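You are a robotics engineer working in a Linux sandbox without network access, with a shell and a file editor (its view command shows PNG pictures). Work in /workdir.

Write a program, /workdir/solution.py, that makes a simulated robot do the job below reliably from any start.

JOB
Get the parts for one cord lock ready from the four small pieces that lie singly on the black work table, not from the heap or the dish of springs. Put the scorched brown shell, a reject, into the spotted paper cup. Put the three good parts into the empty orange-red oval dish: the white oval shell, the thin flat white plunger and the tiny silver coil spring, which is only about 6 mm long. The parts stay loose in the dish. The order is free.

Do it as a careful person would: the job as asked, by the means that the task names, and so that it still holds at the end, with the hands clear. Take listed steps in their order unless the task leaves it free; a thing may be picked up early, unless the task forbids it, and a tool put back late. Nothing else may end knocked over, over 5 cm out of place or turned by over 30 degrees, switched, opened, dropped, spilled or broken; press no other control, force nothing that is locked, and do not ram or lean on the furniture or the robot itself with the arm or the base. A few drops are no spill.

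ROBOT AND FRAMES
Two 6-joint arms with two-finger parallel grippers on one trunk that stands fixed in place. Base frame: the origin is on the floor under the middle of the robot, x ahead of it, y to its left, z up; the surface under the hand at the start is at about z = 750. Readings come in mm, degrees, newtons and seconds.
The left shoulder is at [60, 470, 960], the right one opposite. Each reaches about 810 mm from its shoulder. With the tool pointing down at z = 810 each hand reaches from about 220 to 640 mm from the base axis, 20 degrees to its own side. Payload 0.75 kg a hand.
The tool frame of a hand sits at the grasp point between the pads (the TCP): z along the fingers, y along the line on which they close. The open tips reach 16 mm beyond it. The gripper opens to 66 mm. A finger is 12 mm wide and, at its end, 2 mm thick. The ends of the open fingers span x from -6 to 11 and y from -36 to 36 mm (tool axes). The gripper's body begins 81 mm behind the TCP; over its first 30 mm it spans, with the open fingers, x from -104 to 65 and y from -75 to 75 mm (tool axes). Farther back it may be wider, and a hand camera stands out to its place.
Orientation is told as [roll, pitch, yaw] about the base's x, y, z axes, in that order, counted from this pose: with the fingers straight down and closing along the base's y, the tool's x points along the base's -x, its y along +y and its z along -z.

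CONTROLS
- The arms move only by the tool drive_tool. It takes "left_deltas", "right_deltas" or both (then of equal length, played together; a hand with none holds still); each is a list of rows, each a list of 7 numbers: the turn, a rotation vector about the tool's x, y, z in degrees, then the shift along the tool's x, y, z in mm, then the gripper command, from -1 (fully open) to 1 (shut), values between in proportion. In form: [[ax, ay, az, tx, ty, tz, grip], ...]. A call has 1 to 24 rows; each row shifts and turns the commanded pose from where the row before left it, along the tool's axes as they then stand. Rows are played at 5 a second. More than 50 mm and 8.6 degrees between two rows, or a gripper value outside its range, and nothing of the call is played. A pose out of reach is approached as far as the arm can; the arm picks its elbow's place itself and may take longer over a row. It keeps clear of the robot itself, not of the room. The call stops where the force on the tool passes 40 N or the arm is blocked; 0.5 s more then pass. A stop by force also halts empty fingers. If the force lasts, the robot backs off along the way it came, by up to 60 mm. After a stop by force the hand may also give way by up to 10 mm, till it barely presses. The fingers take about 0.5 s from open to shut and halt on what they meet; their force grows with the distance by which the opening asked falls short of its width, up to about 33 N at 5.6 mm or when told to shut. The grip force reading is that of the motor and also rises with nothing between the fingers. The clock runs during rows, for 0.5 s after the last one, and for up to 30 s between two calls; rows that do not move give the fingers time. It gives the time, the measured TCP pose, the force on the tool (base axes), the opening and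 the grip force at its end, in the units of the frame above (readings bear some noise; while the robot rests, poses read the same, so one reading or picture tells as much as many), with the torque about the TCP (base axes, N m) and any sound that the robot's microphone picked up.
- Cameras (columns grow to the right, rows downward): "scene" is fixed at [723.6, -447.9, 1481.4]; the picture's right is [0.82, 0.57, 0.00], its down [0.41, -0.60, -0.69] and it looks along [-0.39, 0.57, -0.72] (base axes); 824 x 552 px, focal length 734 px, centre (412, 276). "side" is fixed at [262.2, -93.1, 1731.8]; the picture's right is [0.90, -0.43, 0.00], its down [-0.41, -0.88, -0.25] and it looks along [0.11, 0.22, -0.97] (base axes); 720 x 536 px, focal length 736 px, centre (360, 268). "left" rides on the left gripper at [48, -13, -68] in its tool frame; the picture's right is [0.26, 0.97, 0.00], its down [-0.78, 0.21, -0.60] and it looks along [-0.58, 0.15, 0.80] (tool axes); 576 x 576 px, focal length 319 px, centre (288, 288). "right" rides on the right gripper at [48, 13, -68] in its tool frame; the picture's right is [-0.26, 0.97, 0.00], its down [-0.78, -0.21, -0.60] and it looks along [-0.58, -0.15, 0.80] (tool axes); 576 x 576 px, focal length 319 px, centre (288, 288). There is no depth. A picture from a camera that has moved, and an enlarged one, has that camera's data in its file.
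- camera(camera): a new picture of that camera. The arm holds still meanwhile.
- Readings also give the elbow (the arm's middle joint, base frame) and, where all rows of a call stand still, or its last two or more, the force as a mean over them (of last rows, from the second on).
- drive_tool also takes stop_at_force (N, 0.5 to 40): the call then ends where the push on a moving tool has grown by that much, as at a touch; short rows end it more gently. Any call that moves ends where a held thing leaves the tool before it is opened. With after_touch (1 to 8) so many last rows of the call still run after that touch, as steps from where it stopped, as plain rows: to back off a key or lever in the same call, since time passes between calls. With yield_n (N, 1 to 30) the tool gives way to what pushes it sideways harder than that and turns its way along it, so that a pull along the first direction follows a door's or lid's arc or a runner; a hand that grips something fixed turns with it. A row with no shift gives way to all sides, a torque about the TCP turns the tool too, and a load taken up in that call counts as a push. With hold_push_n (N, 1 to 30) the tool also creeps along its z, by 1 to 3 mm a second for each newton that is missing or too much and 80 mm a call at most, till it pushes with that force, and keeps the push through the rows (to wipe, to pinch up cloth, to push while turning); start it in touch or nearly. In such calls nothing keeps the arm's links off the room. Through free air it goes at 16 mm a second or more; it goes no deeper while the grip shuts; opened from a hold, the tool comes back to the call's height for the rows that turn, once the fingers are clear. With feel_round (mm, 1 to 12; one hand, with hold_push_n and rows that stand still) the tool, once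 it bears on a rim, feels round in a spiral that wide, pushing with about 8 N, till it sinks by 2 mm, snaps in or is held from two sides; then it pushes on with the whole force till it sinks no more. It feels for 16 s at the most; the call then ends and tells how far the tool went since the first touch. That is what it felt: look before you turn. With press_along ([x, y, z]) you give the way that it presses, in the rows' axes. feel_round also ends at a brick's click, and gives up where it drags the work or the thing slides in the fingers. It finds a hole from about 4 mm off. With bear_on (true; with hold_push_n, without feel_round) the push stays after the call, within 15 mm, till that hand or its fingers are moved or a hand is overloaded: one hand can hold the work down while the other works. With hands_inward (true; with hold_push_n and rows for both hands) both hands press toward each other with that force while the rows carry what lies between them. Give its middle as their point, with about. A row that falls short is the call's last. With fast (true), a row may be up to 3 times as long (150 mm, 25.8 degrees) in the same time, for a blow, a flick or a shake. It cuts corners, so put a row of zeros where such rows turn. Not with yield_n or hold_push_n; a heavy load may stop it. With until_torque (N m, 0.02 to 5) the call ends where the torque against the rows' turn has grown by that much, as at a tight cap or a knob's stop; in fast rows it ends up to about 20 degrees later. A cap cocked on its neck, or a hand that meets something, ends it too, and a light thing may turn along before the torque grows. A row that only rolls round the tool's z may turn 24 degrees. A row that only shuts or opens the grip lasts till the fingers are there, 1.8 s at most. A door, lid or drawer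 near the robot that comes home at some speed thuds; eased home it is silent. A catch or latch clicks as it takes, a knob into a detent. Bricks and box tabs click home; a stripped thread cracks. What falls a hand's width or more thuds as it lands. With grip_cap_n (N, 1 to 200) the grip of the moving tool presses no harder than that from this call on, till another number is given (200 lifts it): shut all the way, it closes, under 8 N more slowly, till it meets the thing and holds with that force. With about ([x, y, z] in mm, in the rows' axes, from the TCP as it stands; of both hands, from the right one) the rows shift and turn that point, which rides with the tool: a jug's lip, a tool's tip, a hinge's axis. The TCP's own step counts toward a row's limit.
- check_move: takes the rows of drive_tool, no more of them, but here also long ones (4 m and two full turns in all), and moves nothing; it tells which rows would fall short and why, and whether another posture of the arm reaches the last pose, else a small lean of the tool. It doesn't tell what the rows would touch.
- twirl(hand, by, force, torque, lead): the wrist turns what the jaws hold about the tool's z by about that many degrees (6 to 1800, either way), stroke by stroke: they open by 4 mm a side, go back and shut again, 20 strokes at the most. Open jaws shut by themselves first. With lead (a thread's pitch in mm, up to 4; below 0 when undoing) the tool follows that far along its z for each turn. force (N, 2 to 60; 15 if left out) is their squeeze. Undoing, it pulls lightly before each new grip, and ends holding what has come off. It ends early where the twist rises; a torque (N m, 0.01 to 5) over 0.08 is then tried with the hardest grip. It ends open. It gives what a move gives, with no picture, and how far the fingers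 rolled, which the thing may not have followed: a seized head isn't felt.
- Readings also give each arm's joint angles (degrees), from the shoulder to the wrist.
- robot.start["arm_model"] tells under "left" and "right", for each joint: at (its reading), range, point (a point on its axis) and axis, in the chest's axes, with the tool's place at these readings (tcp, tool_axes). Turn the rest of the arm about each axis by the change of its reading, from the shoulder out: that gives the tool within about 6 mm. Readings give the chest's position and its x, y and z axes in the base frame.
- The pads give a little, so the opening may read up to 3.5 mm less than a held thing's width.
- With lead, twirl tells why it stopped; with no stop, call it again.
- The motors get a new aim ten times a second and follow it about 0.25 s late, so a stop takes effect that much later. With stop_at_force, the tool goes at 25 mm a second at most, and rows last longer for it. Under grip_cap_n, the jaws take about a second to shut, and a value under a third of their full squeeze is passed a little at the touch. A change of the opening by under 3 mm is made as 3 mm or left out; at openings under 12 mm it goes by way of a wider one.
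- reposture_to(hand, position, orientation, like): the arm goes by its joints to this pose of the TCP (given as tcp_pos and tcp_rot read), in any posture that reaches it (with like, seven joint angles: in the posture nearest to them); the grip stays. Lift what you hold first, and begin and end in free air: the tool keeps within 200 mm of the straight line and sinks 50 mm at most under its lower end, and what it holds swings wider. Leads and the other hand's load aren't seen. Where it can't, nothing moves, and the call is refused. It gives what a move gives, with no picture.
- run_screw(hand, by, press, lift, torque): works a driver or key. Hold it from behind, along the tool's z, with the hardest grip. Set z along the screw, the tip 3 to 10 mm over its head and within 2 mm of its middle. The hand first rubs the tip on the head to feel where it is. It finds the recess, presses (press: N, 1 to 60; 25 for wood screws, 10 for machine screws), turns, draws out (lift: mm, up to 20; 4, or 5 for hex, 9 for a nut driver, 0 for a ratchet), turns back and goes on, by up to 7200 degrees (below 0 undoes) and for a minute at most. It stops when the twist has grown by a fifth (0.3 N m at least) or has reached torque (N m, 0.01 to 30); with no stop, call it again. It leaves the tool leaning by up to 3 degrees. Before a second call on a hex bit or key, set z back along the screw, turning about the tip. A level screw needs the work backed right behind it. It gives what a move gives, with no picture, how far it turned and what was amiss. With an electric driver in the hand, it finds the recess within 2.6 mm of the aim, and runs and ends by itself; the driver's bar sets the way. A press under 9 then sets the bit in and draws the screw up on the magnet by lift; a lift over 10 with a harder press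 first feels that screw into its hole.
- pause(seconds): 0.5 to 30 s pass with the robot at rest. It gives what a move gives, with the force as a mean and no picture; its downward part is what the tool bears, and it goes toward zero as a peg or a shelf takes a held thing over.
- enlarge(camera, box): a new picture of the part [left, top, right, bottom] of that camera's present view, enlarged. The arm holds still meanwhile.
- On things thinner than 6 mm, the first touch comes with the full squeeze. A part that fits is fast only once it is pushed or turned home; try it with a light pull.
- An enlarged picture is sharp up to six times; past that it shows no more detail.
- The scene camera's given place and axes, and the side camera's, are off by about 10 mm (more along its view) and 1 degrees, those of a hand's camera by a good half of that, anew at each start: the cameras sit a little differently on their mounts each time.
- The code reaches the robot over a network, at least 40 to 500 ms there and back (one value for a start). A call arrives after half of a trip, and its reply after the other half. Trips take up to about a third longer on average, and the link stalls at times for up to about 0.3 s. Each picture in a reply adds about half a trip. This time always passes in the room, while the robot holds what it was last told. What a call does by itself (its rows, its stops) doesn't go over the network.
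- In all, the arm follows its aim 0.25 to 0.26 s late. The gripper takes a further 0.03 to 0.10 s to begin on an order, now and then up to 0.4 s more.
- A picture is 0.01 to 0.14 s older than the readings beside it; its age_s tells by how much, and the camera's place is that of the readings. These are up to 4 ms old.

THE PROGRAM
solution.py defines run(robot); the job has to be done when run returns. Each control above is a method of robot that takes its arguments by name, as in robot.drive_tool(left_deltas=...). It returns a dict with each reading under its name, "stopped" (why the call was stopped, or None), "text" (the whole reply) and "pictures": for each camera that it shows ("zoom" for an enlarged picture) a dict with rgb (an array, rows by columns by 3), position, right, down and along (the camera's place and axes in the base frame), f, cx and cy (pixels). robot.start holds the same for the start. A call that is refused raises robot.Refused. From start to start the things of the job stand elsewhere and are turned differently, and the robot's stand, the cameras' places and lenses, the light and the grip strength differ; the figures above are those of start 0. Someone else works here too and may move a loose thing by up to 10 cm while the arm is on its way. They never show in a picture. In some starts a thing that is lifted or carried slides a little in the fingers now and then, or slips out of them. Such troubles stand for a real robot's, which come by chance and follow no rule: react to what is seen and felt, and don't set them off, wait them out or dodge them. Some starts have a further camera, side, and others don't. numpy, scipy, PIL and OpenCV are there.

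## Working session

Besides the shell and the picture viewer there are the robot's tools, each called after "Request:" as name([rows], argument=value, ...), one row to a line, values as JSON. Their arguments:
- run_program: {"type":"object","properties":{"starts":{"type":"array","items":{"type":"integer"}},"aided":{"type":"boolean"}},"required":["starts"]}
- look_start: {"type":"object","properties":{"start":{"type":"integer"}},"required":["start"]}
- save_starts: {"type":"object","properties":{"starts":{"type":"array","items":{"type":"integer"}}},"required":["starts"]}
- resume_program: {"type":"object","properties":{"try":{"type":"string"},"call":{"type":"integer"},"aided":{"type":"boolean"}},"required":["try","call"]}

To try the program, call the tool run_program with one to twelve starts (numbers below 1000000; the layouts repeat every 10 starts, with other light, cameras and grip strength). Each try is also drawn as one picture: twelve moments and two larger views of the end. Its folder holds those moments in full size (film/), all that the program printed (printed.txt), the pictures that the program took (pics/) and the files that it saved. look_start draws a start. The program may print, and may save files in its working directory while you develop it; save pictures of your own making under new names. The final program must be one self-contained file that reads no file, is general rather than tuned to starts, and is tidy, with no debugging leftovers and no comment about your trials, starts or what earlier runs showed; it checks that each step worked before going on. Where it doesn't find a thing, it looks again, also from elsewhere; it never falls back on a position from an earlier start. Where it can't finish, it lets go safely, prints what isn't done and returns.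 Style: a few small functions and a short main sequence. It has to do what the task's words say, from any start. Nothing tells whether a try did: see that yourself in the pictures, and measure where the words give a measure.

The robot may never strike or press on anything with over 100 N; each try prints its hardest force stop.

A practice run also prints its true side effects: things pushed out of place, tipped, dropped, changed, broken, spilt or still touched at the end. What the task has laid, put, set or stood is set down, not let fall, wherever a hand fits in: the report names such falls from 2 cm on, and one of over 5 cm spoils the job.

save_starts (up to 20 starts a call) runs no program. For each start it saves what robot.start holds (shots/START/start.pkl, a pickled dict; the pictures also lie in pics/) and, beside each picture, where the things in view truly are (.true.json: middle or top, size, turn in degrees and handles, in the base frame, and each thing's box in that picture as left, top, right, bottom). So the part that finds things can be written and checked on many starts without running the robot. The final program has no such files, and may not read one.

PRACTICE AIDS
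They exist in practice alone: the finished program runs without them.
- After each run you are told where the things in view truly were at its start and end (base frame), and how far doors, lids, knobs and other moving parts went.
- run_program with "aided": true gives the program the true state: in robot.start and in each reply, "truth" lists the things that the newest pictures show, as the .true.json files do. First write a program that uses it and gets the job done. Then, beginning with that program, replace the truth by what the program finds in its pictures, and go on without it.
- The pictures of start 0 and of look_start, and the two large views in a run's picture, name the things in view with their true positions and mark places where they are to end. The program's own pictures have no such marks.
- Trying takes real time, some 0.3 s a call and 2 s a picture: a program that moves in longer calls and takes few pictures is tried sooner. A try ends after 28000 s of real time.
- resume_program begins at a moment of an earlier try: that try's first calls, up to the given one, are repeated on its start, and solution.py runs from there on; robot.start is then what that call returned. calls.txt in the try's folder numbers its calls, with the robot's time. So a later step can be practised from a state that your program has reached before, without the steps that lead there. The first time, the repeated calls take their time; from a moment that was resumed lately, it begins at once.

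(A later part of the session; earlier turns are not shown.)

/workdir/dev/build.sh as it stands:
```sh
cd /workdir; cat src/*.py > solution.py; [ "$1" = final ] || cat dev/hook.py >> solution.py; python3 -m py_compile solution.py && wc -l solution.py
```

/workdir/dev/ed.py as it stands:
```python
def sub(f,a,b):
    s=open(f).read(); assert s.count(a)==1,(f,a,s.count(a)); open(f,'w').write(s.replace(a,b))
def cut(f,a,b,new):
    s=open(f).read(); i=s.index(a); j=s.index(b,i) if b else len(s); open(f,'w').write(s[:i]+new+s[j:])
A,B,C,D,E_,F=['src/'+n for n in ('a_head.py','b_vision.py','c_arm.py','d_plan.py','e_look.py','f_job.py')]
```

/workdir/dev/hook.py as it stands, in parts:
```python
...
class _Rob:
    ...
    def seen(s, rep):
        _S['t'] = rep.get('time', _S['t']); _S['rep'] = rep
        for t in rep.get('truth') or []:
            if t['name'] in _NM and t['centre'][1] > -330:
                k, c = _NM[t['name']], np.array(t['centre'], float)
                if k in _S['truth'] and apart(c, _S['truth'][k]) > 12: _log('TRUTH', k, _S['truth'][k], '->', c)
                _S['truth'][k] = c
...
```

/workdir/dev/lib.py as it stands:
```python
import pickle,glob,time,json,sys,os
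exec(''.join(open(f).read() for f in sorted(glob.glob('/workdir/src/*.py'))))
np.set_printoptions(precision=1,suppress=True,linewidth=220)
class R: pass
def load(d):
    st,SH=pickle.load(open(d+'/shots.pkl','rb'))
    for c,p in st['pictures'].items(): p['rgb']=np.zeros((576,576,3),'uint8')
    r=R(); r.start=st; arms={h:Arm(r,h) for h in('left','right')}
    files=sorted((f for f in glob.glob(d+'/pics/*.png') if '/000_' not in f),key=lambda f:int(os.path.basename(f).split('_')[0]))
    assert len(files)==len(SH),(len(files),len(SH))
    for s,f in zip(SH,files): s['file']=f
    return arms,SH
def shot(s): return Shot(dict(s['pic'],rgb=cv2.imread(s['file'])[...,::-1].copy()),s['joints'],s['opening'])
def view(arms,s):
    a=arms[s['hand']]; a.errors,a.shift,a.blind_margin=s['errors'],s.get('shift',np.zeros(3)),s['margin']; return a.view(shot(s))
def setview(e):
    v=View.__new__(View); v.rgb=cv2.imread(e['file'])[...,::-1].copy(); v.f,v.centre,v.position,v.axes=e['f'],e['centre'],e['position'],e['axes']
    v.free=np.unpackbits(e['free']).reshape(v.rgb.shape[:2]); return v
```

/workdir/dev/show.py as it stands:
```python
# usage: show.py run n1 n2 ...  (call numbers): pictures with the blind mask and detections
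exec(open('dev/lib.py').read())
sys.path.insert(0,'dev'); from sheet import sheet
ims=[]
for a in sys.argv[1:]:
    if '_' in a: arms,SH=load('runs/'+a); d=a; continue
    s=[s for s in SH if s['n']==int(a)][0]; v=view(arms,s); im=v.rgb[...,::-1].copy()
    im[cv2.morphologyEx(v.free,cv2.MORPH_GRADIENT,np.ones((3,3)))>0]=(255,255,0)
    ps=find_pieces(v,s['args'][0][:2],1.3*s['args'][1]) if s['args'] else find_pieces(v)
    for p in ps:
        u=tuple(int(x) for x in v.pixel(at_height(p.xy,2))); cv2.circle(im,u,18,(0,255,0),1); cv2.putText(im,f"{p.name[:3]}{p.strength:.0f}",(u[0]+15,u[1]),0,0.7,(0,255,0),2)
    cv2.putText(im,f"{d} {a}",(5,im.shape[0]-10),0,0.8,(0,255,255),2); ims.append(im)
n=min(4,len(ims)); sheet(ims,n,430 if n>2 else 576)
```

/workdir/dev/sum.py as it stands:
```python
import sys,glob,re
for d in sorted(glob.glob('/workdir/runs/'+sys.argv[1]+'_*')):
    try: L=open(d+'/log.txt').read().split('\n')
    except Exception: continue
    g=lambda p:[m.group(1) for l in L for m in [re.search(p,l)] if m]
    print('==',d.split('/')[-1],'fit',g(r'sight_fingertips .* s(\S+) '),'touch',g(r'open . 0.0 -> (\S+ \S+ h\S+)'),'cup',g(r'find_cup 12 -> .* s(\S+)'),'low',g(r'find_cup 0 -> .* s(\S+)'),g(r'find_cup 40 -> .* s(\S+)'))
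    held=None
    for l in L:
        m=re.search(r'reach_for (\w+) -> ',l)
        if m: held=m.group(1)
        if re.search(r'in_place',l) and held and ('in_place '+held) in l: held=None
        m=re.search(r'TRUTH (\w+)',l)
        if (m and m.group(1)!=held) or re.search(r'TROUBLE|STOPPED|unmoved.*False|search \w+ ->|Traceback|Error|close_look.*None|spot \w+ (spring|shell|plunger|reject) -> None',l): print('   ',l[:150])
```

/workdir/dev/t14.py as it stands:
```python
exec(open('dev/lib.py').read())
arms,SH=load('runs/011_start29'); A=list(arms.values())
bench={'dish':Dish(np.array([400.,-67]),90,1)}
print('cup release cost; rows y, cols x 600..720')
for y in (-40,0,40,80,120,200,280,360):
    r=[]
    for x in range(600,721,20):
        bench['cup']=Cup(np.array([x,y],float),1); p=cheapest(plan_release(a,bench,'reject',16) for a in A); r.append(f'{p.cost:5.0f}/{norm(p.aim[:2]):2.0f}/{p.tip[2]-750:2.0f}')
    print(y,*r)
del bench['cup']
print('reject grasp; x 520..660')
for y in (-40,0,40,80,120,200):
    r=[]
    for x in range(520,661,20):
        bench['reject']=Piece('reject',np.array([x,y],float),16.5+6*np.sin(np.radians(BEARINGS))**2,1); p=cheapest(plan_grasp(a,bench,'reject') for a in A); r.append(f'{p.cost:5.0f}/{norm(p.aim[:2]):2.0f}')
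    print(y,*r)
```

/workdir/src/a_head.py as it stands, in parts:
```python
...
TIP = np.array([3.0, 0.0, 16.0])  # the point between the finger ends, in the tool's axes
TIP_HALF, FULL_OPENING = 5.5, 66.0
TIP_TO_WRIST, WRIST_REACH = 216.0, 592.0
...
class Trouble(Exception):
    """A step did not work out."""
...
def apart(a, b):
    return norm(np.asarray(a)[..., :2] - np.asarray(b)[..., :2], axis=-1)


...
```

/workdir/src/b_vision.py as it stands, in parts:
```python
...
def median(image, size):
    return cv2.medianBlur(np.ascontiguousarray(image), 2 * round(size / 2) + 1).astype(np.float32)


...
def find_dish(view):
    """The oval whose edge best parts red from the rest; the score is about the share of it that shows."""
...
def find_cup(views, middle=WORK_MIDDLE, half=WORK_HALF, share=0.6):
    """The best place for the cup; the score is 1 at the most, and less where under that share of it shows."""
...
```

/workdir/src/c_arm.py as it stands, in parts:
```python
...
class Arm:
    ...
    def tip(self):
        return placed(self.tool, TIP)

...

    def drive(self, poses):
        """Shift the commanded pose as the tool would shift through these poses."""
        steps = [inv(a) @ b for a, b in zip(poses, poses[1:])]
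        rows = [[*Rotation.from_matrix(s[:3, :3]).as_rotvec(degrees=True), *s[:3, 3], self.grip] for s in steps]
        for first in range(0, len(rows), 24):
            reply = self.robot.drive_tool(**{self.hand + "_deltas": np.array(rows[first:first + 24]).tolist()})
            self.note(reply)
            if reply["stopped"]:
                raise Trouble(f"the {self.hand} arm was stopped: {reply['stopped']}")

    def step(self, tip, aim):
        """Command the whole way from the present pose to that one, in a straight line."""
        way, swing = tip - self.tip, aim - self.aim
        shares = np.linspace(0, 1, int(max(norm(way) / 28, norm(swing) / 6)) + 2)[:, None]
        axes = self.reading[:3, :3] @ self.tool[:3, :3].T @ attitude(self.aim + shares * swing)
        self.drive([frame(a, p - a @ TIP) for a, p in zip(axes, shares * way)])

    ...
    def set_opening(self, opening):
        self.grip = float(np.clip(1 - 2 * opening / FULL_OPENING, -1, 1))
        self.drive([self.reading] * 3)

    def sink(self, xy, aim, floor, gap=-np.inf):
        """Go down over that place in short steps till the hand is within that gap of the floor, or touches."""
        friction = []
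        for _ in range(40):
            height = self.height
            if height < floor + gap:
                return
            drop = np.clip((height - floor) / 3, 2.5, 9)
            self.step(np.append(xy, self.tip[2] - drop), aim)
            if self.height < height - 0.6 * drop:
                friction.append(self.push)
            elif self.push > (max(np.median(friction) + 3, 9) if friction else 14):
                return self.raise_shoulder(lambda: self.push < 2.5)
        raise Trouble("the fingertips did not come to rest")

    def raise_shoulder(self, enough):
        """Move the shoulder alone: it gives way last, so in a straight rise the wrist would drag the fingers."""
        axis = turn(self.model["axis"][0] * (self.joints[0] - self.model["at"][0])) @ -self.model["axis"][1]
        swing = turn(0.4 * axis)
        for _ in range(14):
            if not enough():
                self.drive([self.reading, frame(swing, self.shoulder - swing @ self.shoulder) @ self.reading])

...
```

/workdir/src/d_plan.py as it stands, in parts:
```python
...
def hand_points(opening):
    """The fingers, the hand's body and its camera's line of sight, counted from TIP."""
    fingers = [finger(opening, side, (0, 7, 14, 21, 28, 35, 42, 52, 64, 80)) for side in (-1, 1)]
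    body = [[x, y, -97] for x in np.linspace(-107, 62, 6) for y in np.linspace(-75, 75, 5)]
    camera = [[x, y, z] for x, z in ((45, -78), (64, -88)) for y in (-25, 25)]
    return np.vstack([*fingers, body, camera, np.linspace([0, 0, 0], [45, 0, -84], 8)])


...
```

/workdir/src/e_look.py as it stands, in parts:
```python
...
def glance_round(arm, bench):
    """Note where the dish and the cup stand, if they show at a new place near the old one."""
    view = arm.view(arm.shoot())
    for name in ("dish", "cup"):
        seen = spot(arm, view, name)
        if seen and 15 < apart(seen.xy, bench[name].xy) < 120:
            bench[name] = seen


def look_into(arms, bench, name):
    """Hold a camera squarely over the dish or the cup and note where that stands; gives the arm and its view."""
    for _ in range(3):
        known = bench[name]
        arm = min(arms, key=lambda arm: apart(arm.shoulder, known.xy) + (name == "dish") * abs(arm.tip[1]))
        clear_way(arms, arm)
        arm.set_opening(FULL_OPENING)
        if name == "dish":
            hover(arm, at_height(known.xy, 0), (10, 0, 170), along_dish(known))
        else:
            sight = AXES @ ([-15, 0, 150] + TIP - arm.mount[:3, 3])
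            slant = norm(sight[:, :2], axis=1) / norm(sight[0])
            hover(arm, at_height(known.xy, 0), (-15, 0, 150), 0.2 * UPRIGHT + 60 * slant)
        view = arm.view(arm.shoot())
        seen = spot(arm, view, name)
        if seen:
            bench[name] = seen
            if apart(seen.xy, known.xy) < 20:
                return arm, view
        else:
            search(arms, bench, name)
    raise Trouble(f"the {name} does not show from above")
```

View /workdir/runs/012_start10/film.png

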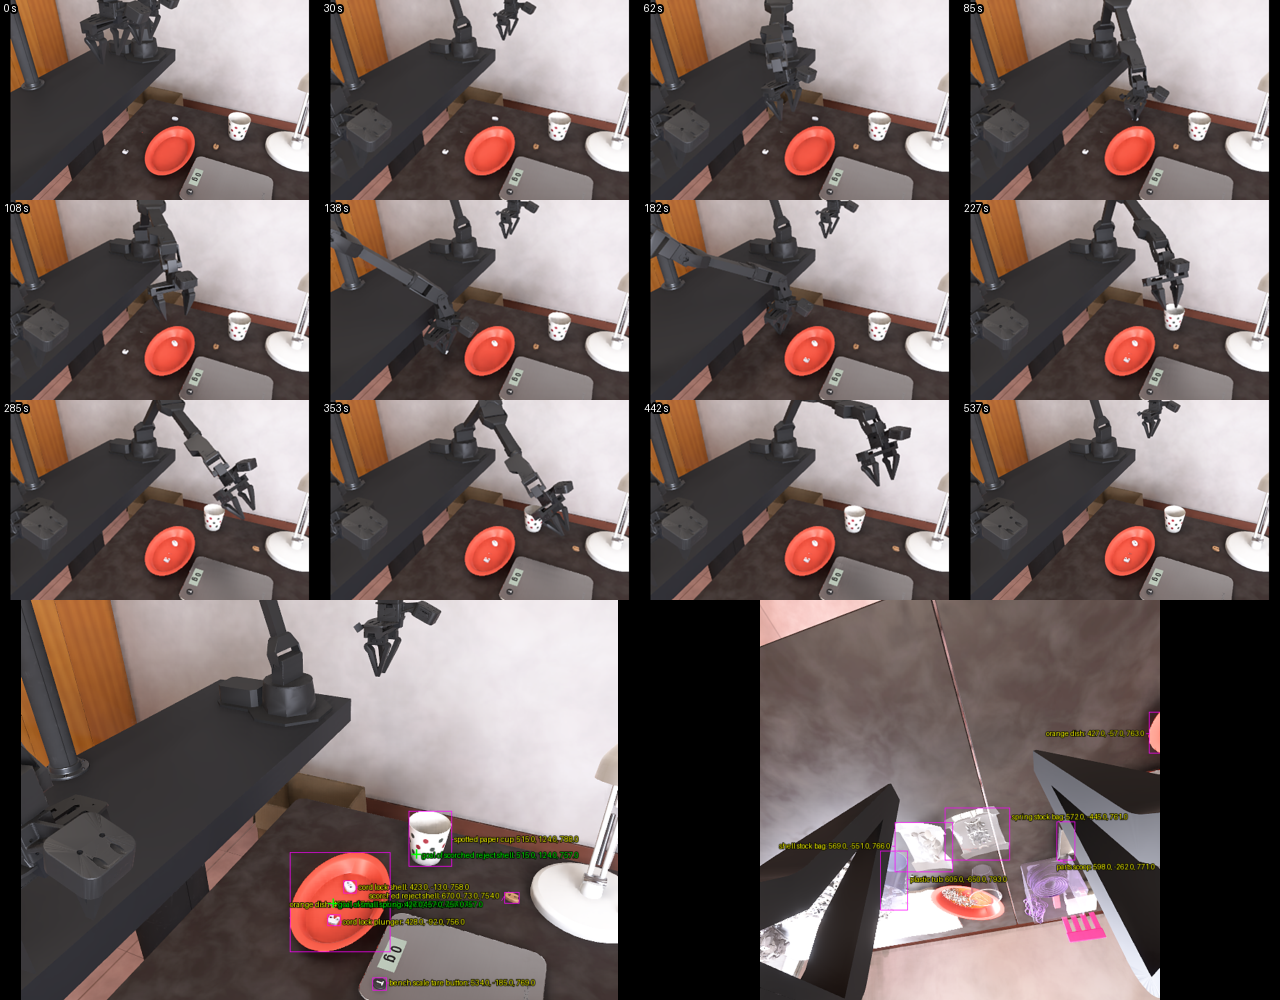

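```bash
cd /workdir && cat > /tmp/e.py <<'EOF'
exec(open('dev/ed.py').read())
sub(D,'body = [[x, y, -97] for x in np.linspace(-107, 62, 6) for y in np.linspace(-75, 75, 5)]',
      'body = [[x, y, z] for x in np.linspace(-107, 62, 6) for y in np.linspace(-75, 75, 5) for z in (-97, -135, -175)]')
cut(E_,'    for name in ("dish", "cup"):\n        seen = spot','def look_into','''    for name, seen, least in (("dish", find_dish(view), 0.42), ("cup", find_cup([view], bench["cup"].xy, 120, 0.33), 0.86)):
        if seen.score > least and 15 < apart(seen.xy, bench[name].xy) < 120:
            bench[name] = seen


''')
cut(C,'        friction = []','    def raise_shoulder','''        friction, stalls = [], 0
        for _ in range(40):
            height = self.height
            if height < floor + gap:
                return
            drop = np.clip((height - floor) / 3, 2.5, 9)
            self.step(np.append(xy, self.tip[2] - drop), aim)
            stalls = 0 if self.height < height - 0.6 * drop else stalls + 1
            if not stalls:
                friction.append(self.push)
            elif self.push > (max(np.median(friction) + 3, 9) if friction else 14) or stalls > 7:
                return self.raise_shoulder(lambda: self.push < 2.5)
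        raise Trouble("the fingertips did not come to rest")

''')
sub(C,'def drive(self, poses):','def drive(self, poses, **options):')
sub(C,'.tolist()})','.tolist()}, **options)')
sub(C,'self.drive([self.reading] * 3)','self.drive([self.reading] * 3, grip_cap_n=GRIP_FORCE)')
sub(A,'TIP_HALF, FULL_OPENING = 5.5, 66.0','TIP_HALF, FULL_OPENING, GRIP_FORCE = 5.5, 66.0, 11.0')
EOF
python3 /tmp/e.py; sh dev/build.sh; python3 dev/show.py 012_start10 257 275; time python3 dev/t14.py
```

```text
942 solution.py
cup release cost; rows y, cols x 600..720
-40    38/32/57    44/40/66    48/44/69    52/48/71    61/49/78    71/51/86   inf/ 1/75
0    47/40/66    50/48/71    55/48/71    66/49/82   519/54/86   inf/ 1/75   inf/ 1/75
40    38/32/57    44/40/66    48/44/69    52/48/71    61/49/78    71/51/86   inf/ 1/75
80    33/32/57    36/32/57    42/40/66    46/44/69    52/48/71    62/49/80    91/51/86
120    27/24/53    31/24/53    35/32/57    42/40/66    47/44/69    54/48/71    65/51/86
200    22/12/49    25/16/49    28/24/53    32/32/57    41/40/66    47/48/71    61/49/87
280    17/ 4/46    20/12/49    25/20/53    31/32/57    40/40/66    46/44/71    61/48/87
360    16/ 4/46    20/12/49    25/ 7/49    31/32/57    40/40/66    46/44/71    61/48/87
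reject grasp; x 520..660
-40     9/20    11/24    13/28    16/32    20/36    25/40    32/44    39/48
0    12/28    15/28    18/32    22/36    27/40    34/48    40/48   inf/ 1
40     8/20    11/24    13/28    17/32    20/36    25/40    32/44    40/48
80     6/16     7/20    10/20    12/24    15/28    20/36    27/40    34/44
120     4/ 8     5/12     7/16     9/20    12/24    17/28    23/36    30/40
200     2/ 0     2/ 0     3/ 8     5/12     7/16    11/20    19/25    24/32
real	0m40.491s
user	0m34.717s
sys	0m5.845s
```

Request:
run_program(starts=[40,47,49,42,50,57,59,43,44,45,48,41], aided=true)

```text
start 40: the program ran to its end; ended at 302 s after 282 calls; force stops 0; side effects: none; picture: runs/013_start40/film.png
truly, at the start (base frame, mm): scorched reject shell middle [550.0, 30.0, 754.0], turned 90.0 degrees; spotted paper cup middle [600.0, 116.0, 788.0], turned -15.0 degrees; cord lock shell middle [370.0, 120.0, 754.0], turned 180.0 degrees; orange dish middle [426.0, -56.0, 763.0], turned -89.0 degrees; cord lock plunger middle [290.0, -110.0, 752.0], turned 0.0 degrees; bench scale tare button middle [534.0, -185.0, 769.0], slid to -0.0 (shut 0.0, open 2.0); bench scale middle [620.0, -130.0, 759.0], turned -90.0 degrees; parts scoop middle [598.0, -262.0, 771.0], turned 180.0 degrees
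truly, at the end (base frame, mm): scorched reject shell middle [599.0, 115.0, 758.0], turned 96.0 degrees; spotted paper cup middle [599.0, 116.0, 788.0], turned -14.0 degrees; cord lock shell middle [422.0, -17.0, 758.0], turned 139.0 degrees; orange dish middle [427.0, -58.0, 763.0], turned -88.0 degrees; cord lock plunger middle [425.0, -97.0, 756.0], turned 0.0 degrees; small spring middle [422.0, -64.0, 755.0], turned 90.0 degrees; spring stock bag middle [572.0, -445.0, 761.0]; shell stock bag middle [569.0, -552.0, 766.0]; bench scale tare button middle [534.0, -185.0, 769.0], slid to -0.0 (shut 0.0, open 2.0); parts scoop middle [598.0, -262.0, 771.0], turned 180.0 degrees; plastic tub middle [605.0, -650.0, 793.0], turned 90.0 degrees
truly, parts that move: bench scale tare button slides from 0 (shut) to 2 (open) mm: -0 at the start, -0 to -0 on the way, -0 at the end; work lamp switch slides from 0 (shut) to 2 (open) mm: -0 at the start, -0 to -0 on the way, -0 at the end
All four pieces are in place.

start 47: the program ran to its end; ended at 365 s after 282 calls; force stops 0; side effects: none; picture: runs/013_start47/film.png
truly, at the start (base frame, mm): scorched reject shell middle [550.0, 30.0, 754.0], turned 90.0 degrees; spotted paper cup middle [591.0, 124.0, 788.0], turned 31.0 degrees; cord lock shell middle [370.0, 120.0, 754.0], turned 180.0 degrees; orange dish middle [430.0, -70.0, 763.0], turned 90.0 degrees; cord lock plunger middle [290.0, -110.0, 752.0], turned 0.0 degrees; bench scale tare button middle [534.0, -185.0, 769.0], slid to -0.0 (shut 0.0, open 2.0); bench scale middle [620.0, -130.0, 759.0], turned -90.0 degrees; parts scoop middle [598.0, -262.0, 771.0], turned 180.0 degrees
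truly, at the end (base frame, mm): scorched reject shell middle [593.0, 121.0, 758.0], turned 95.0 degrees; spotted paper cup middle [593.0, 125.0, 788.0], turned 31.0 degrees; cord lock shell middle [426.0, -31.0, 758.0], turned 151.0 degrees; orange dish middle [429.0, -73.0, 763.0], turned 90.0 degrees; cord lock plunger middle [425.0, -110.0, 756.0], turned -1.0 degrees; small spring middle [426.0, -79.0, 755.0], turned 89.0 degrees; spring stock bag middle [572.0, -445.0, 761.0]; shell stock bag middle [569.0, -552.0, 766.0]; bench scale tare button middle [534.0, -185.0, 769.0], slid to -0.0 (shut 0.0, open 2.0); parts scoop middle [598.0, -262.0, 771.0], turned 180.0 degrees; plastic tub middle [605.0, -650.0, 793.0], turned 90.0 degrees
truly, parts that move: bench scale tare button slides from 0 (shut) to 2 (open) mm: -0 at the start, -0 to -0 on the way, -0 at the end; work lamp switch slides from 0 (shut) to 2 (open) mm: -0 at the start, -0 to -0 on the way, -0 at the end
All four pieces are in place.

start 49: the program ran to its end; ended at 362 s after 289 calls; force stops 0; side effects: none; picture: runs/013_start49/film.png
truly, at the start (base frame, mm): scorched reject shell middle [550.0, 30.0, 754.0], turned 90.0 degrees; spotted paper cup middle [617.0, 42.0, 788.0], turned -177.0 degrees; cord lock shell middle [370.0, 120.0, 754.0], turned 180.0 degrees; orange dish middle [430.0, -70.0, 763.0], turned 90.0 degrees; cord lock plunger middle [290.0, -110.0, 752.0], turned 0.0 degrees; bench scale tare button middle [534.0, -185.0, 769.0], slid to -0.0 (shut 0.0, open 2.0); bench scale middle [620.0, -130.0, 759.0], turned -90.0 degrees; parts scoop middle [598.0, -262.0, 771.0], turned 180.0 degrees
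truly, at the end (base frame, mm): scorched reject shell middle [679.0, -30.0, 754.0], turned 49.0 degrees; spotted paper cup middle [617.0, 42.0, 788.0], turned -177.0 degrees; cord lock shell middle [423.0, -30.0, 758.0], turned 150.0 degrees; orange dish middle [429.0, -74.0, 763.0], turned 90.0 degrees; cord lock plunger middle [428.0, -110.0, 756.0], turned 0.0 degrees; bench scale middle [620.0, -130.0, 759.0], turned -90.0 degrees; bench scale tare button middle [534.0, -185.0, 769.0], slid to -0.0 (shut 0.0, open 2.0); parts scoop middle [598.0, -262.0, 771.0], turned 180.0 degrees; work lamp middle [780.0, 11.0, 978.0], turned 0.0 degrees; purple cord bag middle [776.0, -317.0, 785.0]; long lilac cord middle [776.0, -314.0, 782.0]; long lilac cord middle [774.0, -317.0, 778.0]; long lilac cord middle [776.0, -315.0, 776.0]; long lilac cord middle [777.0, -318.0, 781.0]; long lilac cord middle [774.0, -317.0, 773.0]; long lilac cord middle [777.0, -318.0, 775.0]
truly, parts that move: bench scale tare button slides from 0 (shut) to 2 (open) mm: -0 at the start, -0 to -0 on the way, -0 at the end; work lamp switch slides from 0 (shut) to 2 (open) mm: -0 at the start, -0 to -0 on the way, -0 at the end
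With the reject: the left arm was stopped: stopped in row 3 (left hand): the held thing left the tool; the commanded pose is now the measured one.
With the reject: the reject is not where it was.
With the reject: the reject is not where it was.
    result = _quantile(arr,
                       quantiles=q,
    ...<2 lines>...
                       out=out,
                       weights=wgt)
    previous = arr[previous_indexes]
               ~~~^^^^^^^^^^^^^^^^^^
IndexError: index 0 is out of bounds for axis 0 with size 0

start 42: the program ran to its end; ended at 312 s after 285 calls; force stops 0; side effects: none; picture: runs/013_start42/film.png
truly, at the start (base frame, mm): scorched reject shell middle [500.0, 130.0, 754.0], turned 90.0 degrees; spotted paper cup middle [429.0, 149.0, 788.0], turned -114.0 degrees; cord lock shell middle [320.0, 220.0, 754.0], turned 180.0 degrees; orange dish middle [327.0, -42.0, 763.0], turned 91.0 degrees; cord lock plunger middle [240.0, -10.0, 752.0], turned 0.0 degrees; bench scale tare button middle [484.0, -85.0, 769.0], slid to -0.0 (shut 0.0, open 2.0); bench scale middle [570.0, -30.0, 759.0], turned -90.0 degrees; parts scoop middle [548.0, -162.0, 771.0], turned 180.0 degrees; spring stock bag middle [522.0, -345.0, 761.0]
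truly, at the end (base frame, mm): scorched reject shell middle [478.0, 211.0, 758.0], turned 81.0 degrees; spotted paper cup middle [482.0, 208.0, 788.0], turned -112.0 degrees; cord lock shell middle [327.0, -1.0, 758.0], turned 180.0 degrees; orange dish middle [328.0, -41.0, 763.0], turned 91.0 degrees; cord lock plunger middle [329.0, -79.0, 756.0], turned -8.0 degrees; small spring middle [330.0, -41.0, 755.0], turned 90.0 degrees; shell stock bag middle [519.0, -452.0, 766.0]; spring stock bag middle [522.0, -345.0, 761.0]; plastic tub middle [555.0, -550.0, 793.0], turned 90.0 degrees; lid middle [280.0, -750.0, 809.0], turned 90.0 degrees; lidded box middle [280.0, -750.0, 780.0], turned 90.0 degrees; clear cup middle [655.0, -365.0, 785.0], turned 90.0 degrees; cord lock plunger middle [630.0, -526.0, 752.0], turned 50.0 degrees; parts scoop middle [548.0, -162.0, 771.0], turned 180.0 degrees; bench scale tare button middle [484.0, -85.0, 769.0], slid to -0.0 (shut 0.0, open 2.0)
truly, parts that move: bench scale tare button slides from 0 (shut) to 2 (open) mm: -0 at the start, -0 to -0 on the way, -0 at the end; work lamp switch slides from 0 (shut) to 2 (open) mm: -0 at the start, -0 to -0 on the way, -0 at the end
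All four pieces are in place.

start 50: the program ran to its end; ended at 68 s after 38 calls; force stops 0; side effects: none; picture: runs/013_start50/film.png
truly, at the start (base frame, mm): scorched reject shell middle [550.0, 30.0, 754.0], turned 90.0 degrees; spotted paper cup middle [600.0, 116.0, 788.0], turned -15.0 degrees; cord lock shell middle [370.0, 120.0, 754.0], turned 180.0 degrees; orange dish middle [426.0, -56.0, 763.0], turned -89.0 degrees; cord lock plunger middle [290.0, -110.0, 752.0], turned 0.0 degrees; bench scale tare button middle [534.0, -185.0, 769.0], slid to -0.0 (shut 0.0, open 2.0); bench scale middle [620.0, -130.0, 759.0], turned -90.0 degrees; parts scoop middle [598.0, -262.0, 771.0], turned 180.0 degrees; work lamp middle [780.0, 11.0, 978.0], turned 0.0 degrees
truly, at the end (base frame, mm): scorched reject shell middle [550.0, 30.0, 754.0], turned 90.0 degrees; spotted paper cup middle [600.0, 116.0, 788.0], turned -15.0 degrees; cord lock shell middle [370.0, 120.0, 754.0], turned 180.0 degrees; orange dish middle [426.0, -56.0, 763.0], turned -89.0 degrees; cord lock plunger middle [290.0, -110.0, 752.0], turned 0.0 degrees; bench scale tare button middle [534.0, -185.0, 769.0], slid to -0.0 (shut 0.0, open 2.0); bench scale middle [620.0, -130.0, 759.0], turned -90.0 degrees; spring stock bag middle [572.0, -445.0, 761.0]; parts scoop middle [598.0, -262.0, 771.0], turned 180.0 degrees; shell stock bag middle [569.0, -552.0, 766.0]; clear cup middle [705.0, -465.0, 785.0], turned 90.0 degrees
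truly, parts that move: bench scale tare button slides from 0 (shut) to 2 (open) mm: -0 at the start, -0 to -0 on the way, -0 at the end; work lamp switch slides from 0 (shut) to 2 (open) mm: -0 at the start, -0 to -0 on the way, -0 at the end
    result = _quantile(arr,
                       quantiles=q,
    ...<2 lines>...
                       out=out,
                       weights=wgt)
    previous = arr[previous_indexes]
               ~~~^^^^^^^^^^^^^^^^^^
IndexError: index 0 is out of bounds for axis 0 with size 0

start 57: the program ran to its end; ended at 380 s after 280 calls; force stops 0; side effects: none; picture: runs/013_start57/film.png
truly, at the start (base frame, mm): scorched reject shell middle [550.0, 30.0, 754.0], turned 90.0 degrees; spotted paper cup middle [591.0, 124.0, 788.0], turned 31.0 degrees; cord lock shell middle [370.0, 120.0, 754.0], turned -180.0 degrees; orange dish middle [430.0, -70.0, 763.0], turned 90.0 degrees; cord lock plunger middle [290.0, -110.0, 752.0], turned 0.0 degrees; bench scale tare button middle [534.0, -185.0, 769.0], slid to -0.0 (shut 0.0, open 2.0); bench scale middle [620.0, -130.0, 759.0], turned -90.0 degrees; parts scoop middle [598.0, -262.0, 771.0], turned -180.0 degrees
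truly, at the end (base frame, mm): scorched reject shell middle [590.0, 124.0, 758.0], turned 90.0 degrees; spotted paper cup middle [591.0, 124.0, 788.0], turned 31.0 degrees; cord lock shell middle [422.0, -34.0, 758.0], turned 134.0 degrees; orange dish middle [426.0, -74.0, 763.0], turned 91.0 degrees; cord lock plunger middle [424.0, -110.0, 756.0], turned 0.0 degrees; small spring middle [423.0, -79.0, 755.0], turned 89.0 degrees; spring stock bag middle [572.0, -445.0, 761.0]; shell stock bag middle [569.0, -551.0, 766.0]; bench scale tare button middle [534.0, -185.0, 769.0], slid to -0.0 (shut 0.0, open 2.0); parts scoop middle [598.0, -262.0, 771.0], turned -180.0 degrees; plastic tub middle [605.0, -650.0, 793.0], turned 90.0 degrees
truly, parts that move: bench scale tare button slides from 0 (shut) to 2 (open) mm: -0 at the start, -0 to -0 on the way, -0 at the end; work lamp switch slides from 0 (shut) to 2 (open) mm: -0 at the start, -0 to -0 on the way, -0 at the end
All four pieces are in place.

start 59: the program ran to its end; ended at 60 s after 39 calls; force stops 0; side effects: none; picture: runs/013_start59/film.png
truly, at the start (base frame, mm): scorched reject shell middle [550.0, 30.0, 754.0], turned 90.0 degrees; spotted paper cup middle [617.0, 42.0, 788.0], turned -177.0 degrees; cord lock shell middle [370.0, 120.0, 754.0], turned -180.0 degrees; orange dish middle [430.0, -70.0, 763.0], turned 90.0 degrees; cord lock plunger middle [290.0, -110.0, 752.0], turned 0.0 degrees; bench scale tare button middle [534.0, -185.0, 769.0], slid to -0.0 (shut 0.0, open 2.0); parts scoop middle [598.0, -262.0, 771.0], turned -180.0 degrees; bench scale middle [620.0, -130.0, 759.0], turned -90.0 degrees; spring stock bag middle [572.0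, -445.0, 761.0]; work lamp middle [780.0, 11.0, 978.0], turned 0.0 degrees
truly, at the end (base frame, mm): scorched reject shell middle [550.0, 30.0, 754.0], turned 90.0 degrees; spotted paper cup middle [617.0, 42.0, 788.0], turned -177.0 degrees; cord lock shell middle [370.0, 120.0, 754.0], turned -180.0 degrees; orange dish middle [430.0, -70.0, 763.0], turned 90.0 degrees; cord lock plunger middle [290.0, -110.0, 752.0], turned 0.0 degrees; bench scale tare button middle [534.0, -185.0, 769.0], slid to -0.0 (shut 0.0, open 2.0); bench scale middle [620.0, -130.0, 759.0], turned -90.0 degrees; spring stock bag middle [572.0, -445.0, 761.0]; parts scoop middle [598.0, -262.0, 771.0], turned -180.0 degrees; shell stock bag middle [569.0, -551.0, 766.0]
truly, parts that move: bench scale tare button slides from 0 (shut) to 2 (open) mm: -0 at the start, -0 to -0 on the way, -0 at the end; work lamp switch slides from 0 (shut) to 2 (open) mm: -0 at the start, -0 to -0 on the way, -0 at the end
    result = _quantile(arr,
                       quantiles=q,
    ...<2 lines>...
                       out=out,
                       weights=wgt)
    previous = arr[previous_indexes]
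               ~~~^^^^^^^^^^^^^^^^^^
IndexError: index 0 is out of bounds for axis 0 with size 0

start 43: the program ran to its end; ended at 55 s after 38 calls; force stops 0; side effects: none; picture: runs/013_start43/film.png
truly, at the start (base frame, mm): scorched reject shell middle [500.0, 80.0, 754.0], turned 90.0 degrees; spotted paper cup middle [579.0, 196.0, 788.0], turned -172.0 degrees; cord lock shell middle [320.0, 170.0, 754.0], turned 180.0 degrees; orange dish middle [380.0, -20.0, 763.0], turned 90.0 degrees; cord lock plunger middle [240.0, -60.0, 752.0], turned 0.0 degrees; bench scale tare button middle [484.0, -135.0, 769.0], slid to -0.0 (shut 0.0, open 2.0); bench scale middle [570.0, -80.0, 759.0], turned -90.0 degrees; parts scoop middle [548.0, -212.0, 771.0], turned 180.0 degrees; spring stock bag middle [522.0, -395.0, 761.0]
truly, at the end (base frame, mm): scorched reject shell middle [500.0, 80.0, 754.0], turned 90.0 degrees; spotted paper cup middle [579.0, 196.0, 788.0], turned -172.0 degrees; cord lock shell middle [320.0, 170.0, 754.0], turned 180.0 degrees; orange dish middle [380.0, -20.0, 763.0], turned 90.0 degrees; cord lock plunger middle [240.0, -60.0, 752.0], turned 0.0 degrees; small spring middle [238.0, 50.0, 751.0], turned 90.0 degrees; bench scale tare button middle [484.0, -135.0, 769.0], slid to -0.0 (shut 0.0, open 2.0); bench scale middle [570.0, -80.0, 759.0], turned -90.0 degrees; spring stock bag middle [522.0, -395.0, 761.0]; shell stock bag middle [519.0, -502.0, 766.0]; parts scoop middle [548.0, -212.0, 771.0], turned 180.0 degrees; plastic tub middle [555.0, -600.0, 793.0], turned 90.0 degrees; clear cup middle [655.0, -415.0, 785.0], turned 90.0 degrees; lid middle [280.0, -800.0, 809.0], turned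 90.0 degrees; work lamp middle [730.0, 61.0, 978.0], turned 0.0 degrees; lidded box middle [280.0, -800.0, 780.0], turned 90.0 degrees
truly, parts that move: bench scale tare button slides from 0 (shut) to 2 (open) mm: -0 at the start, -0 to -0 on the way, -0 at the end; work lamp switch slides from 0 (shut) to 2 (open) mm: -0 at the start, -0 to -0 on the way, -0 at the end
    result = _quantile(arr,
                       quantiles=q,
    ...<2 lines>...
                       out=out,
                       weights=wgt)
    previous = arr[previous_indexes]
               ~~~^^^^^^^^^^^^^^^^^^
IndexError: index 0 is out of bounds for axis 0 with size 0

start 44: the program ran to its end; ended at 240 s after 213 calls; force stops 0; side effects: none; picture: runs/013_start44/film.png
truly, at the start (base frame, mm): scorched reject shell middle [550.0, 130.0, 754.0], turned 90.0 degrees; spotted paper cup middle [612.0, 272.0, 788.0], turned 82.0 degrees; cord lock shell middle [370.0, 220.0, 754.0], turned 180.0 degrees; orange dish middle [430.0, 30.0, 763.0], turned 90.0 degrees; cord lock plunger middle [290.0, -10.0, 752.0], turned 0.0 degrees; bench scale tare button middle [534.0, -85.0, 769.0], slid to -0.0 (shut 0.0, open 2.0); bench scale middle [620.0, -30.0, 759.0], turned -90.0 degrees; parts scoop middle [598.0, -162.0, 771.0], turned 180.0 degrees; work lamp middle [780.0, 111.0, 978.0], turned 0.0 degrees
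truly, at the end (base frame, mm): scorched reject shell middle [550.0, 130.0, 754.0], turned 90.0 degrees; spotted paper cup middle [612.0, 272.0, 788.0], turned 82.0 degrees; cord lock shell middle [426.0, 67.0, 758.0], turned 179.0 degrees; orange dish middle [430.0, 26.0, 763.0], turned 90.0 degrees; cord lock plunger middle [430.0, -9.0, 756.0], turned 7.0 degrees; work lamp middle [780.0, 111.0, 978.0], turned 0.0 degrees; work lamp switch middle [827.0, 183.0, 772.0], slid to -0.0 (shut 0.0, open 2.0); shell stock bag middle [569.0, -452.0, 766.0]; spring stock bag middle [572.0, -345.0, 761.0]; bench scale middle [620.0, -30.0, 759.0], turned -90.0 degrees; lid middle [330.0, -750.0, 809.0], turned 90.0 degrees; plastic tub middle [605.0, -550.0, 793.0], turned 90.0 degrees; lidded box middle [330.0, -750.0, 780.0], turned 90.0 degrees; bench scale tare button middle [534.0, -85.0, 769.0], slid to -0.0 (shut 0.0, open 2.0); work lamp cord middle [978.0, 245.0, 760.0]; work lamp plug middle [1000.0, 250.0, 773.0], turned 90.0 degrees
truly, parts that move: bench scale tare button slides from 0 (shut) to 2 (open) mm: -0 at the start, -0 to -0 on the way, -0 at the end; work lamp switch slides from 0 (shut) to 2 (open) mm: -0 at the start, -0 to -0 on the way, -0 at the end
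With the spring: the place is out of reach.
    result = _quantile(arr,
                       quantiles=q,
    ...<2 lines>...
                       out=out,
                       weights=wgt)
    previous = arr[previous_indexes]
               ~~~^^^^^^^^^^^^^^^^^^
IndexError: index 0 is out of bounds for axis 0 with size 0

start 45: the program ran to its end; ended at 393 s after 277 calls; force stops 0; side effects: none; picture: runs/013_start45/film.png
truly, at the start (base frame, mm): scorched reject shell middle [500.0, 130.0, 754.0], turned 90.0 degrees; spotted paper cup middle [544.0, 250.0, 788.0], turned 152.0 degrees; cord lock shell middle [320.0, 220.0, 754.0], turned 180.0 degrees; orange dish middle [364.0, 36.0, 763.0], turned 90.0 degrees; cord lock plunger middle [240.0, -10.0, 752.0], turned 0.0 degrees; bench scale tare button middle [484.0, -85.0, 769.0], slid to -0.0 (shut 0.0, open 2.0); bench scale middle [570.0, -30.0, 759.0], turned -90.0 degrees; parts scoop middle [548.0, -162.0, 771.0], turned 180.0 degrees
truly, at the end (base frame, mm): scorched reject shell middle [539.0, 249.0, 758.0], turned 90.0 degrees; spotted paper cup middle [541.0, 251.0, 788.0], turned 152.0 degrees; cord lock shell middle [362.0, 76.0, 758.0], turned -179.0 degrees; orange dish middle [364.0, 37.0, 763.0], turned 90.0 degrees; cord lock plunger middle [363.0, -3.0, 756.0], turned 6.0 degrees; small spring middle [361.0, 38.0, 755.0], turned 89.0 degrees; shell stock bag middle [519.0, -452.0, 766.0]; spring stock bag middle [522.0, -345.0, 761.0]; plastic tub middle [555.0, -550.0, 793.0], turned 90.0 degrees; lid middle [280.0, -750.0, 809.0], turned 90.0 degrees; lidded box middle [280.0, -750.0, 780.0], turned 90.0 degrees; clear cup middle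 [655.0, -365.0, 785.0], turned 90.0 degrees; cord lock plunger middle [630.0, -526.0, 752.0], turned 50.0 degrees; parts scoop middle [548.0, -162.0, 771.0], turned 180.0 degrees; bench scale tare button middle [484.0, -85.0, 769.0], slid to -0.0 (shut 0.0, open 2.0)
truly, parts that move: bench scale tare button slides from 0 (shut) to 2 (open) mm: -0 at the start, -0 to -0 on the way, -0 at the end; work lamp switch slides from 0 (shut) to 2 (open) mm: -0 at the start, -0 to -0 on the way, -0 at the end
All four pieces are in place.

start 48: the program ran to its end; ended at 178 s after 155 calls; force stops 0; side effects: none; picture: runs/013_start48/film.png
truly, at the start (base frame, mm): scorched reject shell middle [500.0, 80.0, 754.0], turned 90.0 degrees; spotted paper cup middle [537.0, 211.0, 788.0], turned -54.0 degrees; cord lock shell middle [320.0, 170.0, 754.0], turned 180.0 degrees; orange dish middle [343.0, -5.0, 763.0], turned 86.0 degrees; cord lock plunger middle [240.0, -60.0, 752.0], turned 0.0 degrees; bench scale tare button middle [484.0, -135.0, 769.0], slid to -0.0 (shut 0.0, open 2.0); bench scale middle [570.0, -80.0, 759.0], turned -90.0 degrees; parts scoop middle [548.0, -212.0, 771.0], turned 180.0 degrees; spring stock bag middle [522.0, -395.0, 761.0]
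truly, at the end (base frame, mm): scorched reject shell middle [500.0, 80.0, 754.0], turned 90.0 degrees; spotted paper cup middle [537.0, 211.0, 788.0], turned -54.0 degrees; cord lock shell middle [344.0, 37.0, 758.0], turned 179.0 degrees; orange dish middle [343.0, -4.0, 763.0], turned 86.0 degrees; cord lock plunger middle [339.0, -45.0, 756.0], turned 0.0 degrees; work lamp middle [730.0, 61.0, 978.0], turned 0.0 degrees; spring stock bag middle [522.0, -395.0, 761.0]; work lamp switch middle [777.0, 133.0, 772.0], slid to -0.0 (shut 0.0, open 2.0); shell stock bag middle [519.0, -502.0, 766.0]; bench scale middle [570.0, -80.0, 759.0], turned -90.0 degrees; plastic tub middle [555.0, -600.0, 793.0], turned 90.0 degrees; parts scoop middle [548.0, -212.0, 771.0], turned 180.0 degrees; bench scale tare button middle [484.0, -135.0, 769.0], slid to -0.0 (shut 0.0, open 2.0); clear cup middle [655.0, -415.0, 785.0], turned 90.0 degrees; cord lock plunger middle [630.0, -576.0, 752.0], turned 50.0 degrees
truly, parts that move: bench scale tare button slides from 0 (shut) to 2 (open) mm: -0 at the start, -0 to -0 on the way, -0 at the end; work lamp switch slides from 0 (shut) to 2 (open) mm: -0 at the start, -0 to -0 on the way, -0 at the end
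With the spring: the place is out of reach.
    result = _quantile(arr,
                       quantiles=q,
    ...<2 lines>...
                       out=out,
                       weights=wgt)
    previous = arr[previous_indexes]
               ~~~^^^^^^^^^^^^^^^^^^
IndexError: index 0 is out of bounds for axis 0 with size 0

start 41: the program ran to its end; ended at 57 s after 38 calls; force stops 0; side effects: none; picture: runs/013_start41/film.png
truly, at the start (base frame, mm): scorched reject shell middle [500.0, 80.0, 754.0], turned 90.0 degrees; spotted paper cup middle [436.0, 232.0, 788.0], turned 27.0 degrees; cord lock shell middle [320.0, 170.0, 754.0], turned 180.0 degrees; orange dish middle [338.0, -74.0, 763.0], turned 82.0 degrees; cord lock plunger middle [240.0, -60.0, 752.0], turned 0.0 degrees; bench scale tare button middle [484.0, -135.0, 769.0], slid to -0.0 (shut 0.0, open 2.0); bench scale middle [570.0, -80.0, 759.0], turned -90.0 degrees; parts scoop middle [548.0, -212.0, 771.0], turned 180.0 degrees; spring stock bag middle [522.0, -395.0, 761.0]
truly, at the end (base frame, mm): scorched reject shell middle [500.0, 80.0, 754.0], turned 90.0 degrees; spotted paper cup middle [436.0, 232.0, 788.0], turned 27.0 degrees; cord lock shell middle [320.0, 170.0, 754.0], turned 180.0 degrees; orange dish middle [338.0, -74.0, 763.0], turned 82.0 degrees; cord lock plunger middle [240.0, -60.0, 752.0], turned 0.0 degrees; small spring middle [238.0, 50.0, 751.0], turned 90.0 degrees; bench scale tare button middle [484.0, -135.0, 769.0], slid to -0.0 (shut 0.0, open 2.0); spring stock bag middle [522.0, -395.0, 761.0]; shell stock bag middle [519.0, -502.0, 766.0]; bench scale middle [570.0, -80.0, 759.0], turned -90.0 degrees;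 parts scoop middle [548.0, -212.0, 771.0], turned 180.0 degrees; plastic tub middle [555.0, -600.0, 793.0], turned 90.0 degrees; clear cup middle [655.0, -415.0, 785.0], turned 90.0 degrees; lid middle [280.0, -800.0, 809.0], turned 90.0 degrees; lidded box middle [280.0, -800.0, 780.0], turned 90.0 degrees; cord lock plunger middle [630.0, -576.0, 752.0], turned 50.0 degrees
truly, parts that move: bench scale tare button slides from 0 (shut) to 2 (open) mm: -0 at the start, -0 to -0 on the way, -0 at the end; work lamp switch slides from 0 (shut) to 2 (open) mm: -0 at the start, -0 to -0 on the way, -0 at the end
    result = _quantile(arr,
                       quantiles=q,
    ...<2 lines>...
                       out=out,
                       weights=wgt)
    previous = arr[previous_indexes]
               ~~~^^^^^^^^^^^^^^^^^^
IndexError: index 0 is out of bounds for axis 0 with size 0
```

```bash
cd /workdir && python3 dev/sum.py 013 | cut -c1-250; grep -B12 -A1 "STOPPED" runs/013_start49/log.txt | cut -c1-190; grep -A6 "take_stock" runs/013_start4[48]/log.txt | cut -c1-150
```

```text
== 013_start40 fit ['0.99', '1.00'] touch ['16.2 10.2 h2.9', '15.0 9.7 h1.8', '2.5 11.1 h1.9', '19.8 9.8 h2.5'] cup ['0.94'] low ['0.92'] ['0.92']
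== 013_start41 fit ['0.93', '0.97'] touch [] cup [] low [] []
    38 57s Traceback (most recent call last):
    IndexError: index 0 is out of bounds for axis 0 with size 0
== 013_start42 fit ['0.94', '1.00'] touch ['16.1 9.0 h0.4', '14.8 11.5 h1.1', '2.3 12.3 h1.8', '19.8 9.6 h0.7'] cup ['0.15', '0.86'] low ['1.00'] ['1.00']
    208 239s TRUTH cup [429. 149. 788.] -> [482. 208. 788.]
    240 267s search cup -> None cpu0.6
== 013_start43 fit ['0.99', '1.00'] touch [] cup [] low [] []
    38 55s Traceback (most recent call last):
    IndexError: index 0 is out of bounds for axis 0 with size 0
== 013_start44 fit ['0.99', '1.00'] touch ['16.1 8.6 h1.5', '14.8 9.5 h2.8', '2.5 10.7 h1.9'] cup [] low [] []
    202 224s close_look left spring -> None cpu0.0
    206 226s search spring -> None cpu0.4
    207 231s reach_for spring TROUBLE the place is out of reach
    213 240s Traceback (most recent call last):
    IndexError: index 0 is out of bounds for axis 0 with size 0
== 013_start45 fit ['1.00', '0.96'] touch ['16.4 8.9 h1.9', '14.9 9.2 h3.0', '2.5 11.3 h0.8', '16.1 9.7 h4.4'] cup ['0.90'] low ['0.97'] ['0.97']
== 013_start47 fit ['0.99', '0.98'] touch ['16.2 8.5 h2.1', '14.7 9.4 h1.2', '2.3 11.2 h1.9', '19.9 8.8 h0.6'] cup ['0.95'] low ['0.81'] ['0.81']
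== 013_start48 fit ['0.98', '0.99'] touch ['16.2 8.9 h0.8', '14.9 9.4 h1.7'] cup [] low [] []
    146 163s reach_for spring TROUBLE the place is out of reach
    153 174s spot left spring -> None cpu0.3
    155 178s Traceback (most recent call last):
    IndexError: index 0 is out of bounds for axis 0 with size 0
== 013_start49 fit ['0.97', '0.97'] touch ['16.2 9.3 h1.7', '14.7 9.5 h1.9', '2.3 11.0 h2.1', '19.9 8.8 h2.2'] cup [] low [] []
    243 268s STOPPED stopped in row 3 (left hand): the held thing left the tool; the commanded pose is now the measured one
    243 268s put_in_cup left reject TROUBLE the left arm was stopped: stopped in row 3 (left hand): the held thing left the tool; the commanded pose is no
    252 285s spot left reject -> None cpu0.3
    255 289s search reject -> None cpu0.7
    260 300s close_look right reject -> None cpu0.0
    260 300s reach_for reject TROUBLE the reject is not where it was
    268 321s spot right reject -> None cpu0.3
    271 325s search reject -> None cpu0.7
    275 334s close_look right reject -> None cpu0.0
    275 334s reach_for reject TROUBLE the reject is not where it was
    287 358s spot right reject -> None cpu0.3
    289 362s Traceback (most recent call last):
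    IndexError: index 0 is out of bounds for axis 0 with size 0
== 013_start50 fit ['1.00', '0.99'] touch [] cup [] low [] []
    38 67s Traceback (most recent call last):
    IndexError: index 0 is out of bounds for axis 0 with size 0
== 013_start57 fit ['0.97', '0.99'] touch ['16.3 8.9 h2.6', '15.0 8.9 h1.8', '2.4 11.1 h2.4', '20.0 9.6 h1.8'] cup ['0.97'] low ['0.76'] ['0.76']
== 013_start59 fit ['0.99', '1.00'] touch [] cup [] low [] []
    39 60s Traceback (most recent call last):
    IndexError: index 0 is out of bounds for axis 0 with size 0
227 252s     step l to [547.3  22.7 750.2] [ 22.7 -16.5 -36. ] err [ 0.2 -1.3  2.5] [ 0.3 -0.1  0.1] h0.0 f [-5.9  6.3  5.7] w37.8
228 252s     step l to [547.3  22.7 750.1] [ 22.7 -16.5 -36. ] err [ 0.7 -2.   2.6] [ 0.3 -0.4 -0.1] h0.1 f [-3.4  3.5  8.1] w37.8
229 253s     step l to [547.3  22.7 750.2] [ 22.7 -16.5 -36. ] err [ 0.8 -2.1  2.4] [ 0.4 -0.5 -0.2] h-0.1 f [ 6.  -7.9  9.6] w37.8
233 256s     lift [2.2 1.7 2.3] 4 push0.6
233 256s reach_for reject -> plan left c19.3 tip[546.5  22.9 750. ] aim[ 22.7 -16.5 -36. ] o36.6 cpu1.9
234 259s     open l 0.0 -> 19.9 8.8 h2.2
240 263s     lift [0.1 0.1 4.9] 6 push-8.7
241 264s     step l to [550.2  21.9 794. ] [ 23.2 -16.9 -36. ] err [ 1.   0.3 -0.2] [ 0.4 -0.1  0.2] h41.2 f [ 15.3 -13.8  -7.4] w19.9
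241 264s take left reject -> None cpu0.0
241 264s plan_release left reject 19.9 -> plan left c42.4 tip[616.2  30.8 815.9] aim[ 32.4 -23.5 -36. ] o24.9 cpu0.5
242 266s     step l to [551.2  22.2 865. ] [ 23.6 -17.  -35.8] err [-3.5  4.1 -1.2] [-0.2  0.5  0.3] h111.2 f [-0.6  1.3 -8.2] w19.9
243 268s TRUTH reject [548.  35. 863.] -> [679. -30. 754.]
243 268s STOPPED stopped in row 3 (left hand): the held thing left the tool; the commanded pose is now the measured one
243 268s put_in_cup left reject TROUBLE the left arm was stopped: stopped in row 3 (left hand): the held thing left the tool; the commanded pose is now the measured one
runs/013_start44/log.txt:38 58s take_stock ->  cpu12.6
runs/013_start44/log.txt-38 58s    dish[425.2  27. ] 88.9862175120465 s0.99 err[-4.8 -3. ]
runs/013_start44/log.txt-38 58s    plunger[287.7  -9.7] w17.0@90/21.9 s1.0 err[-2.3  0.3]
runs/013_start44/log.txt-38 58s    shell[371.5 217.9] w18.9@90/25.3 s1.0 err[ 1.5 -2.1]
runs/013_start44/log.txt-38 58s    reject[553.2 125.5] w17.5@177/24.6 s1.0 err[ 3.2 -4.5]
runs/013_start44/log.txt-38 58s    spring[288.8 100.2] w3.1@90/12.2 s23.0 err[0.8 0.2]
runs/013_start44/log.txt-38 58s    cup[614.1 265.3]  s0.73 err[ 2.1 -6.7]
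--
runs/013_start48/log.txt:38 58s take_stock ->  cpu12.7
runs/013_start48/log.txt-38 58s    dish[345.5 -19.1] 84.80361925336123 s0.99 err[  2.5 -14.1]
runs/013_start48/log.txt-38 58s    shell[328.2 158.6] w19.0@90/25.2 s1.0 err[  8.2 -11.4]
runs/013_start48/log.txt-38 58s    reject[508.9  63. ] w16.4@171/24.9 s1.0 err[  8.9 -17. ]
runs/013_start48/log.txt-38 58s    plunger[242.6 -72.3] w16.2@90/20.9 s1.0 err[  2.6 -12.3]
runs/013_start48/log.txt-38 58s    spring[560.2 190.7] w5.3@90/10.5 s28.6 err[322.2 140.7]
runs/013_start48/log.txt-38 58s    cup[544.4 191.9]  s0.88 err[  7.4 -19.1]
```

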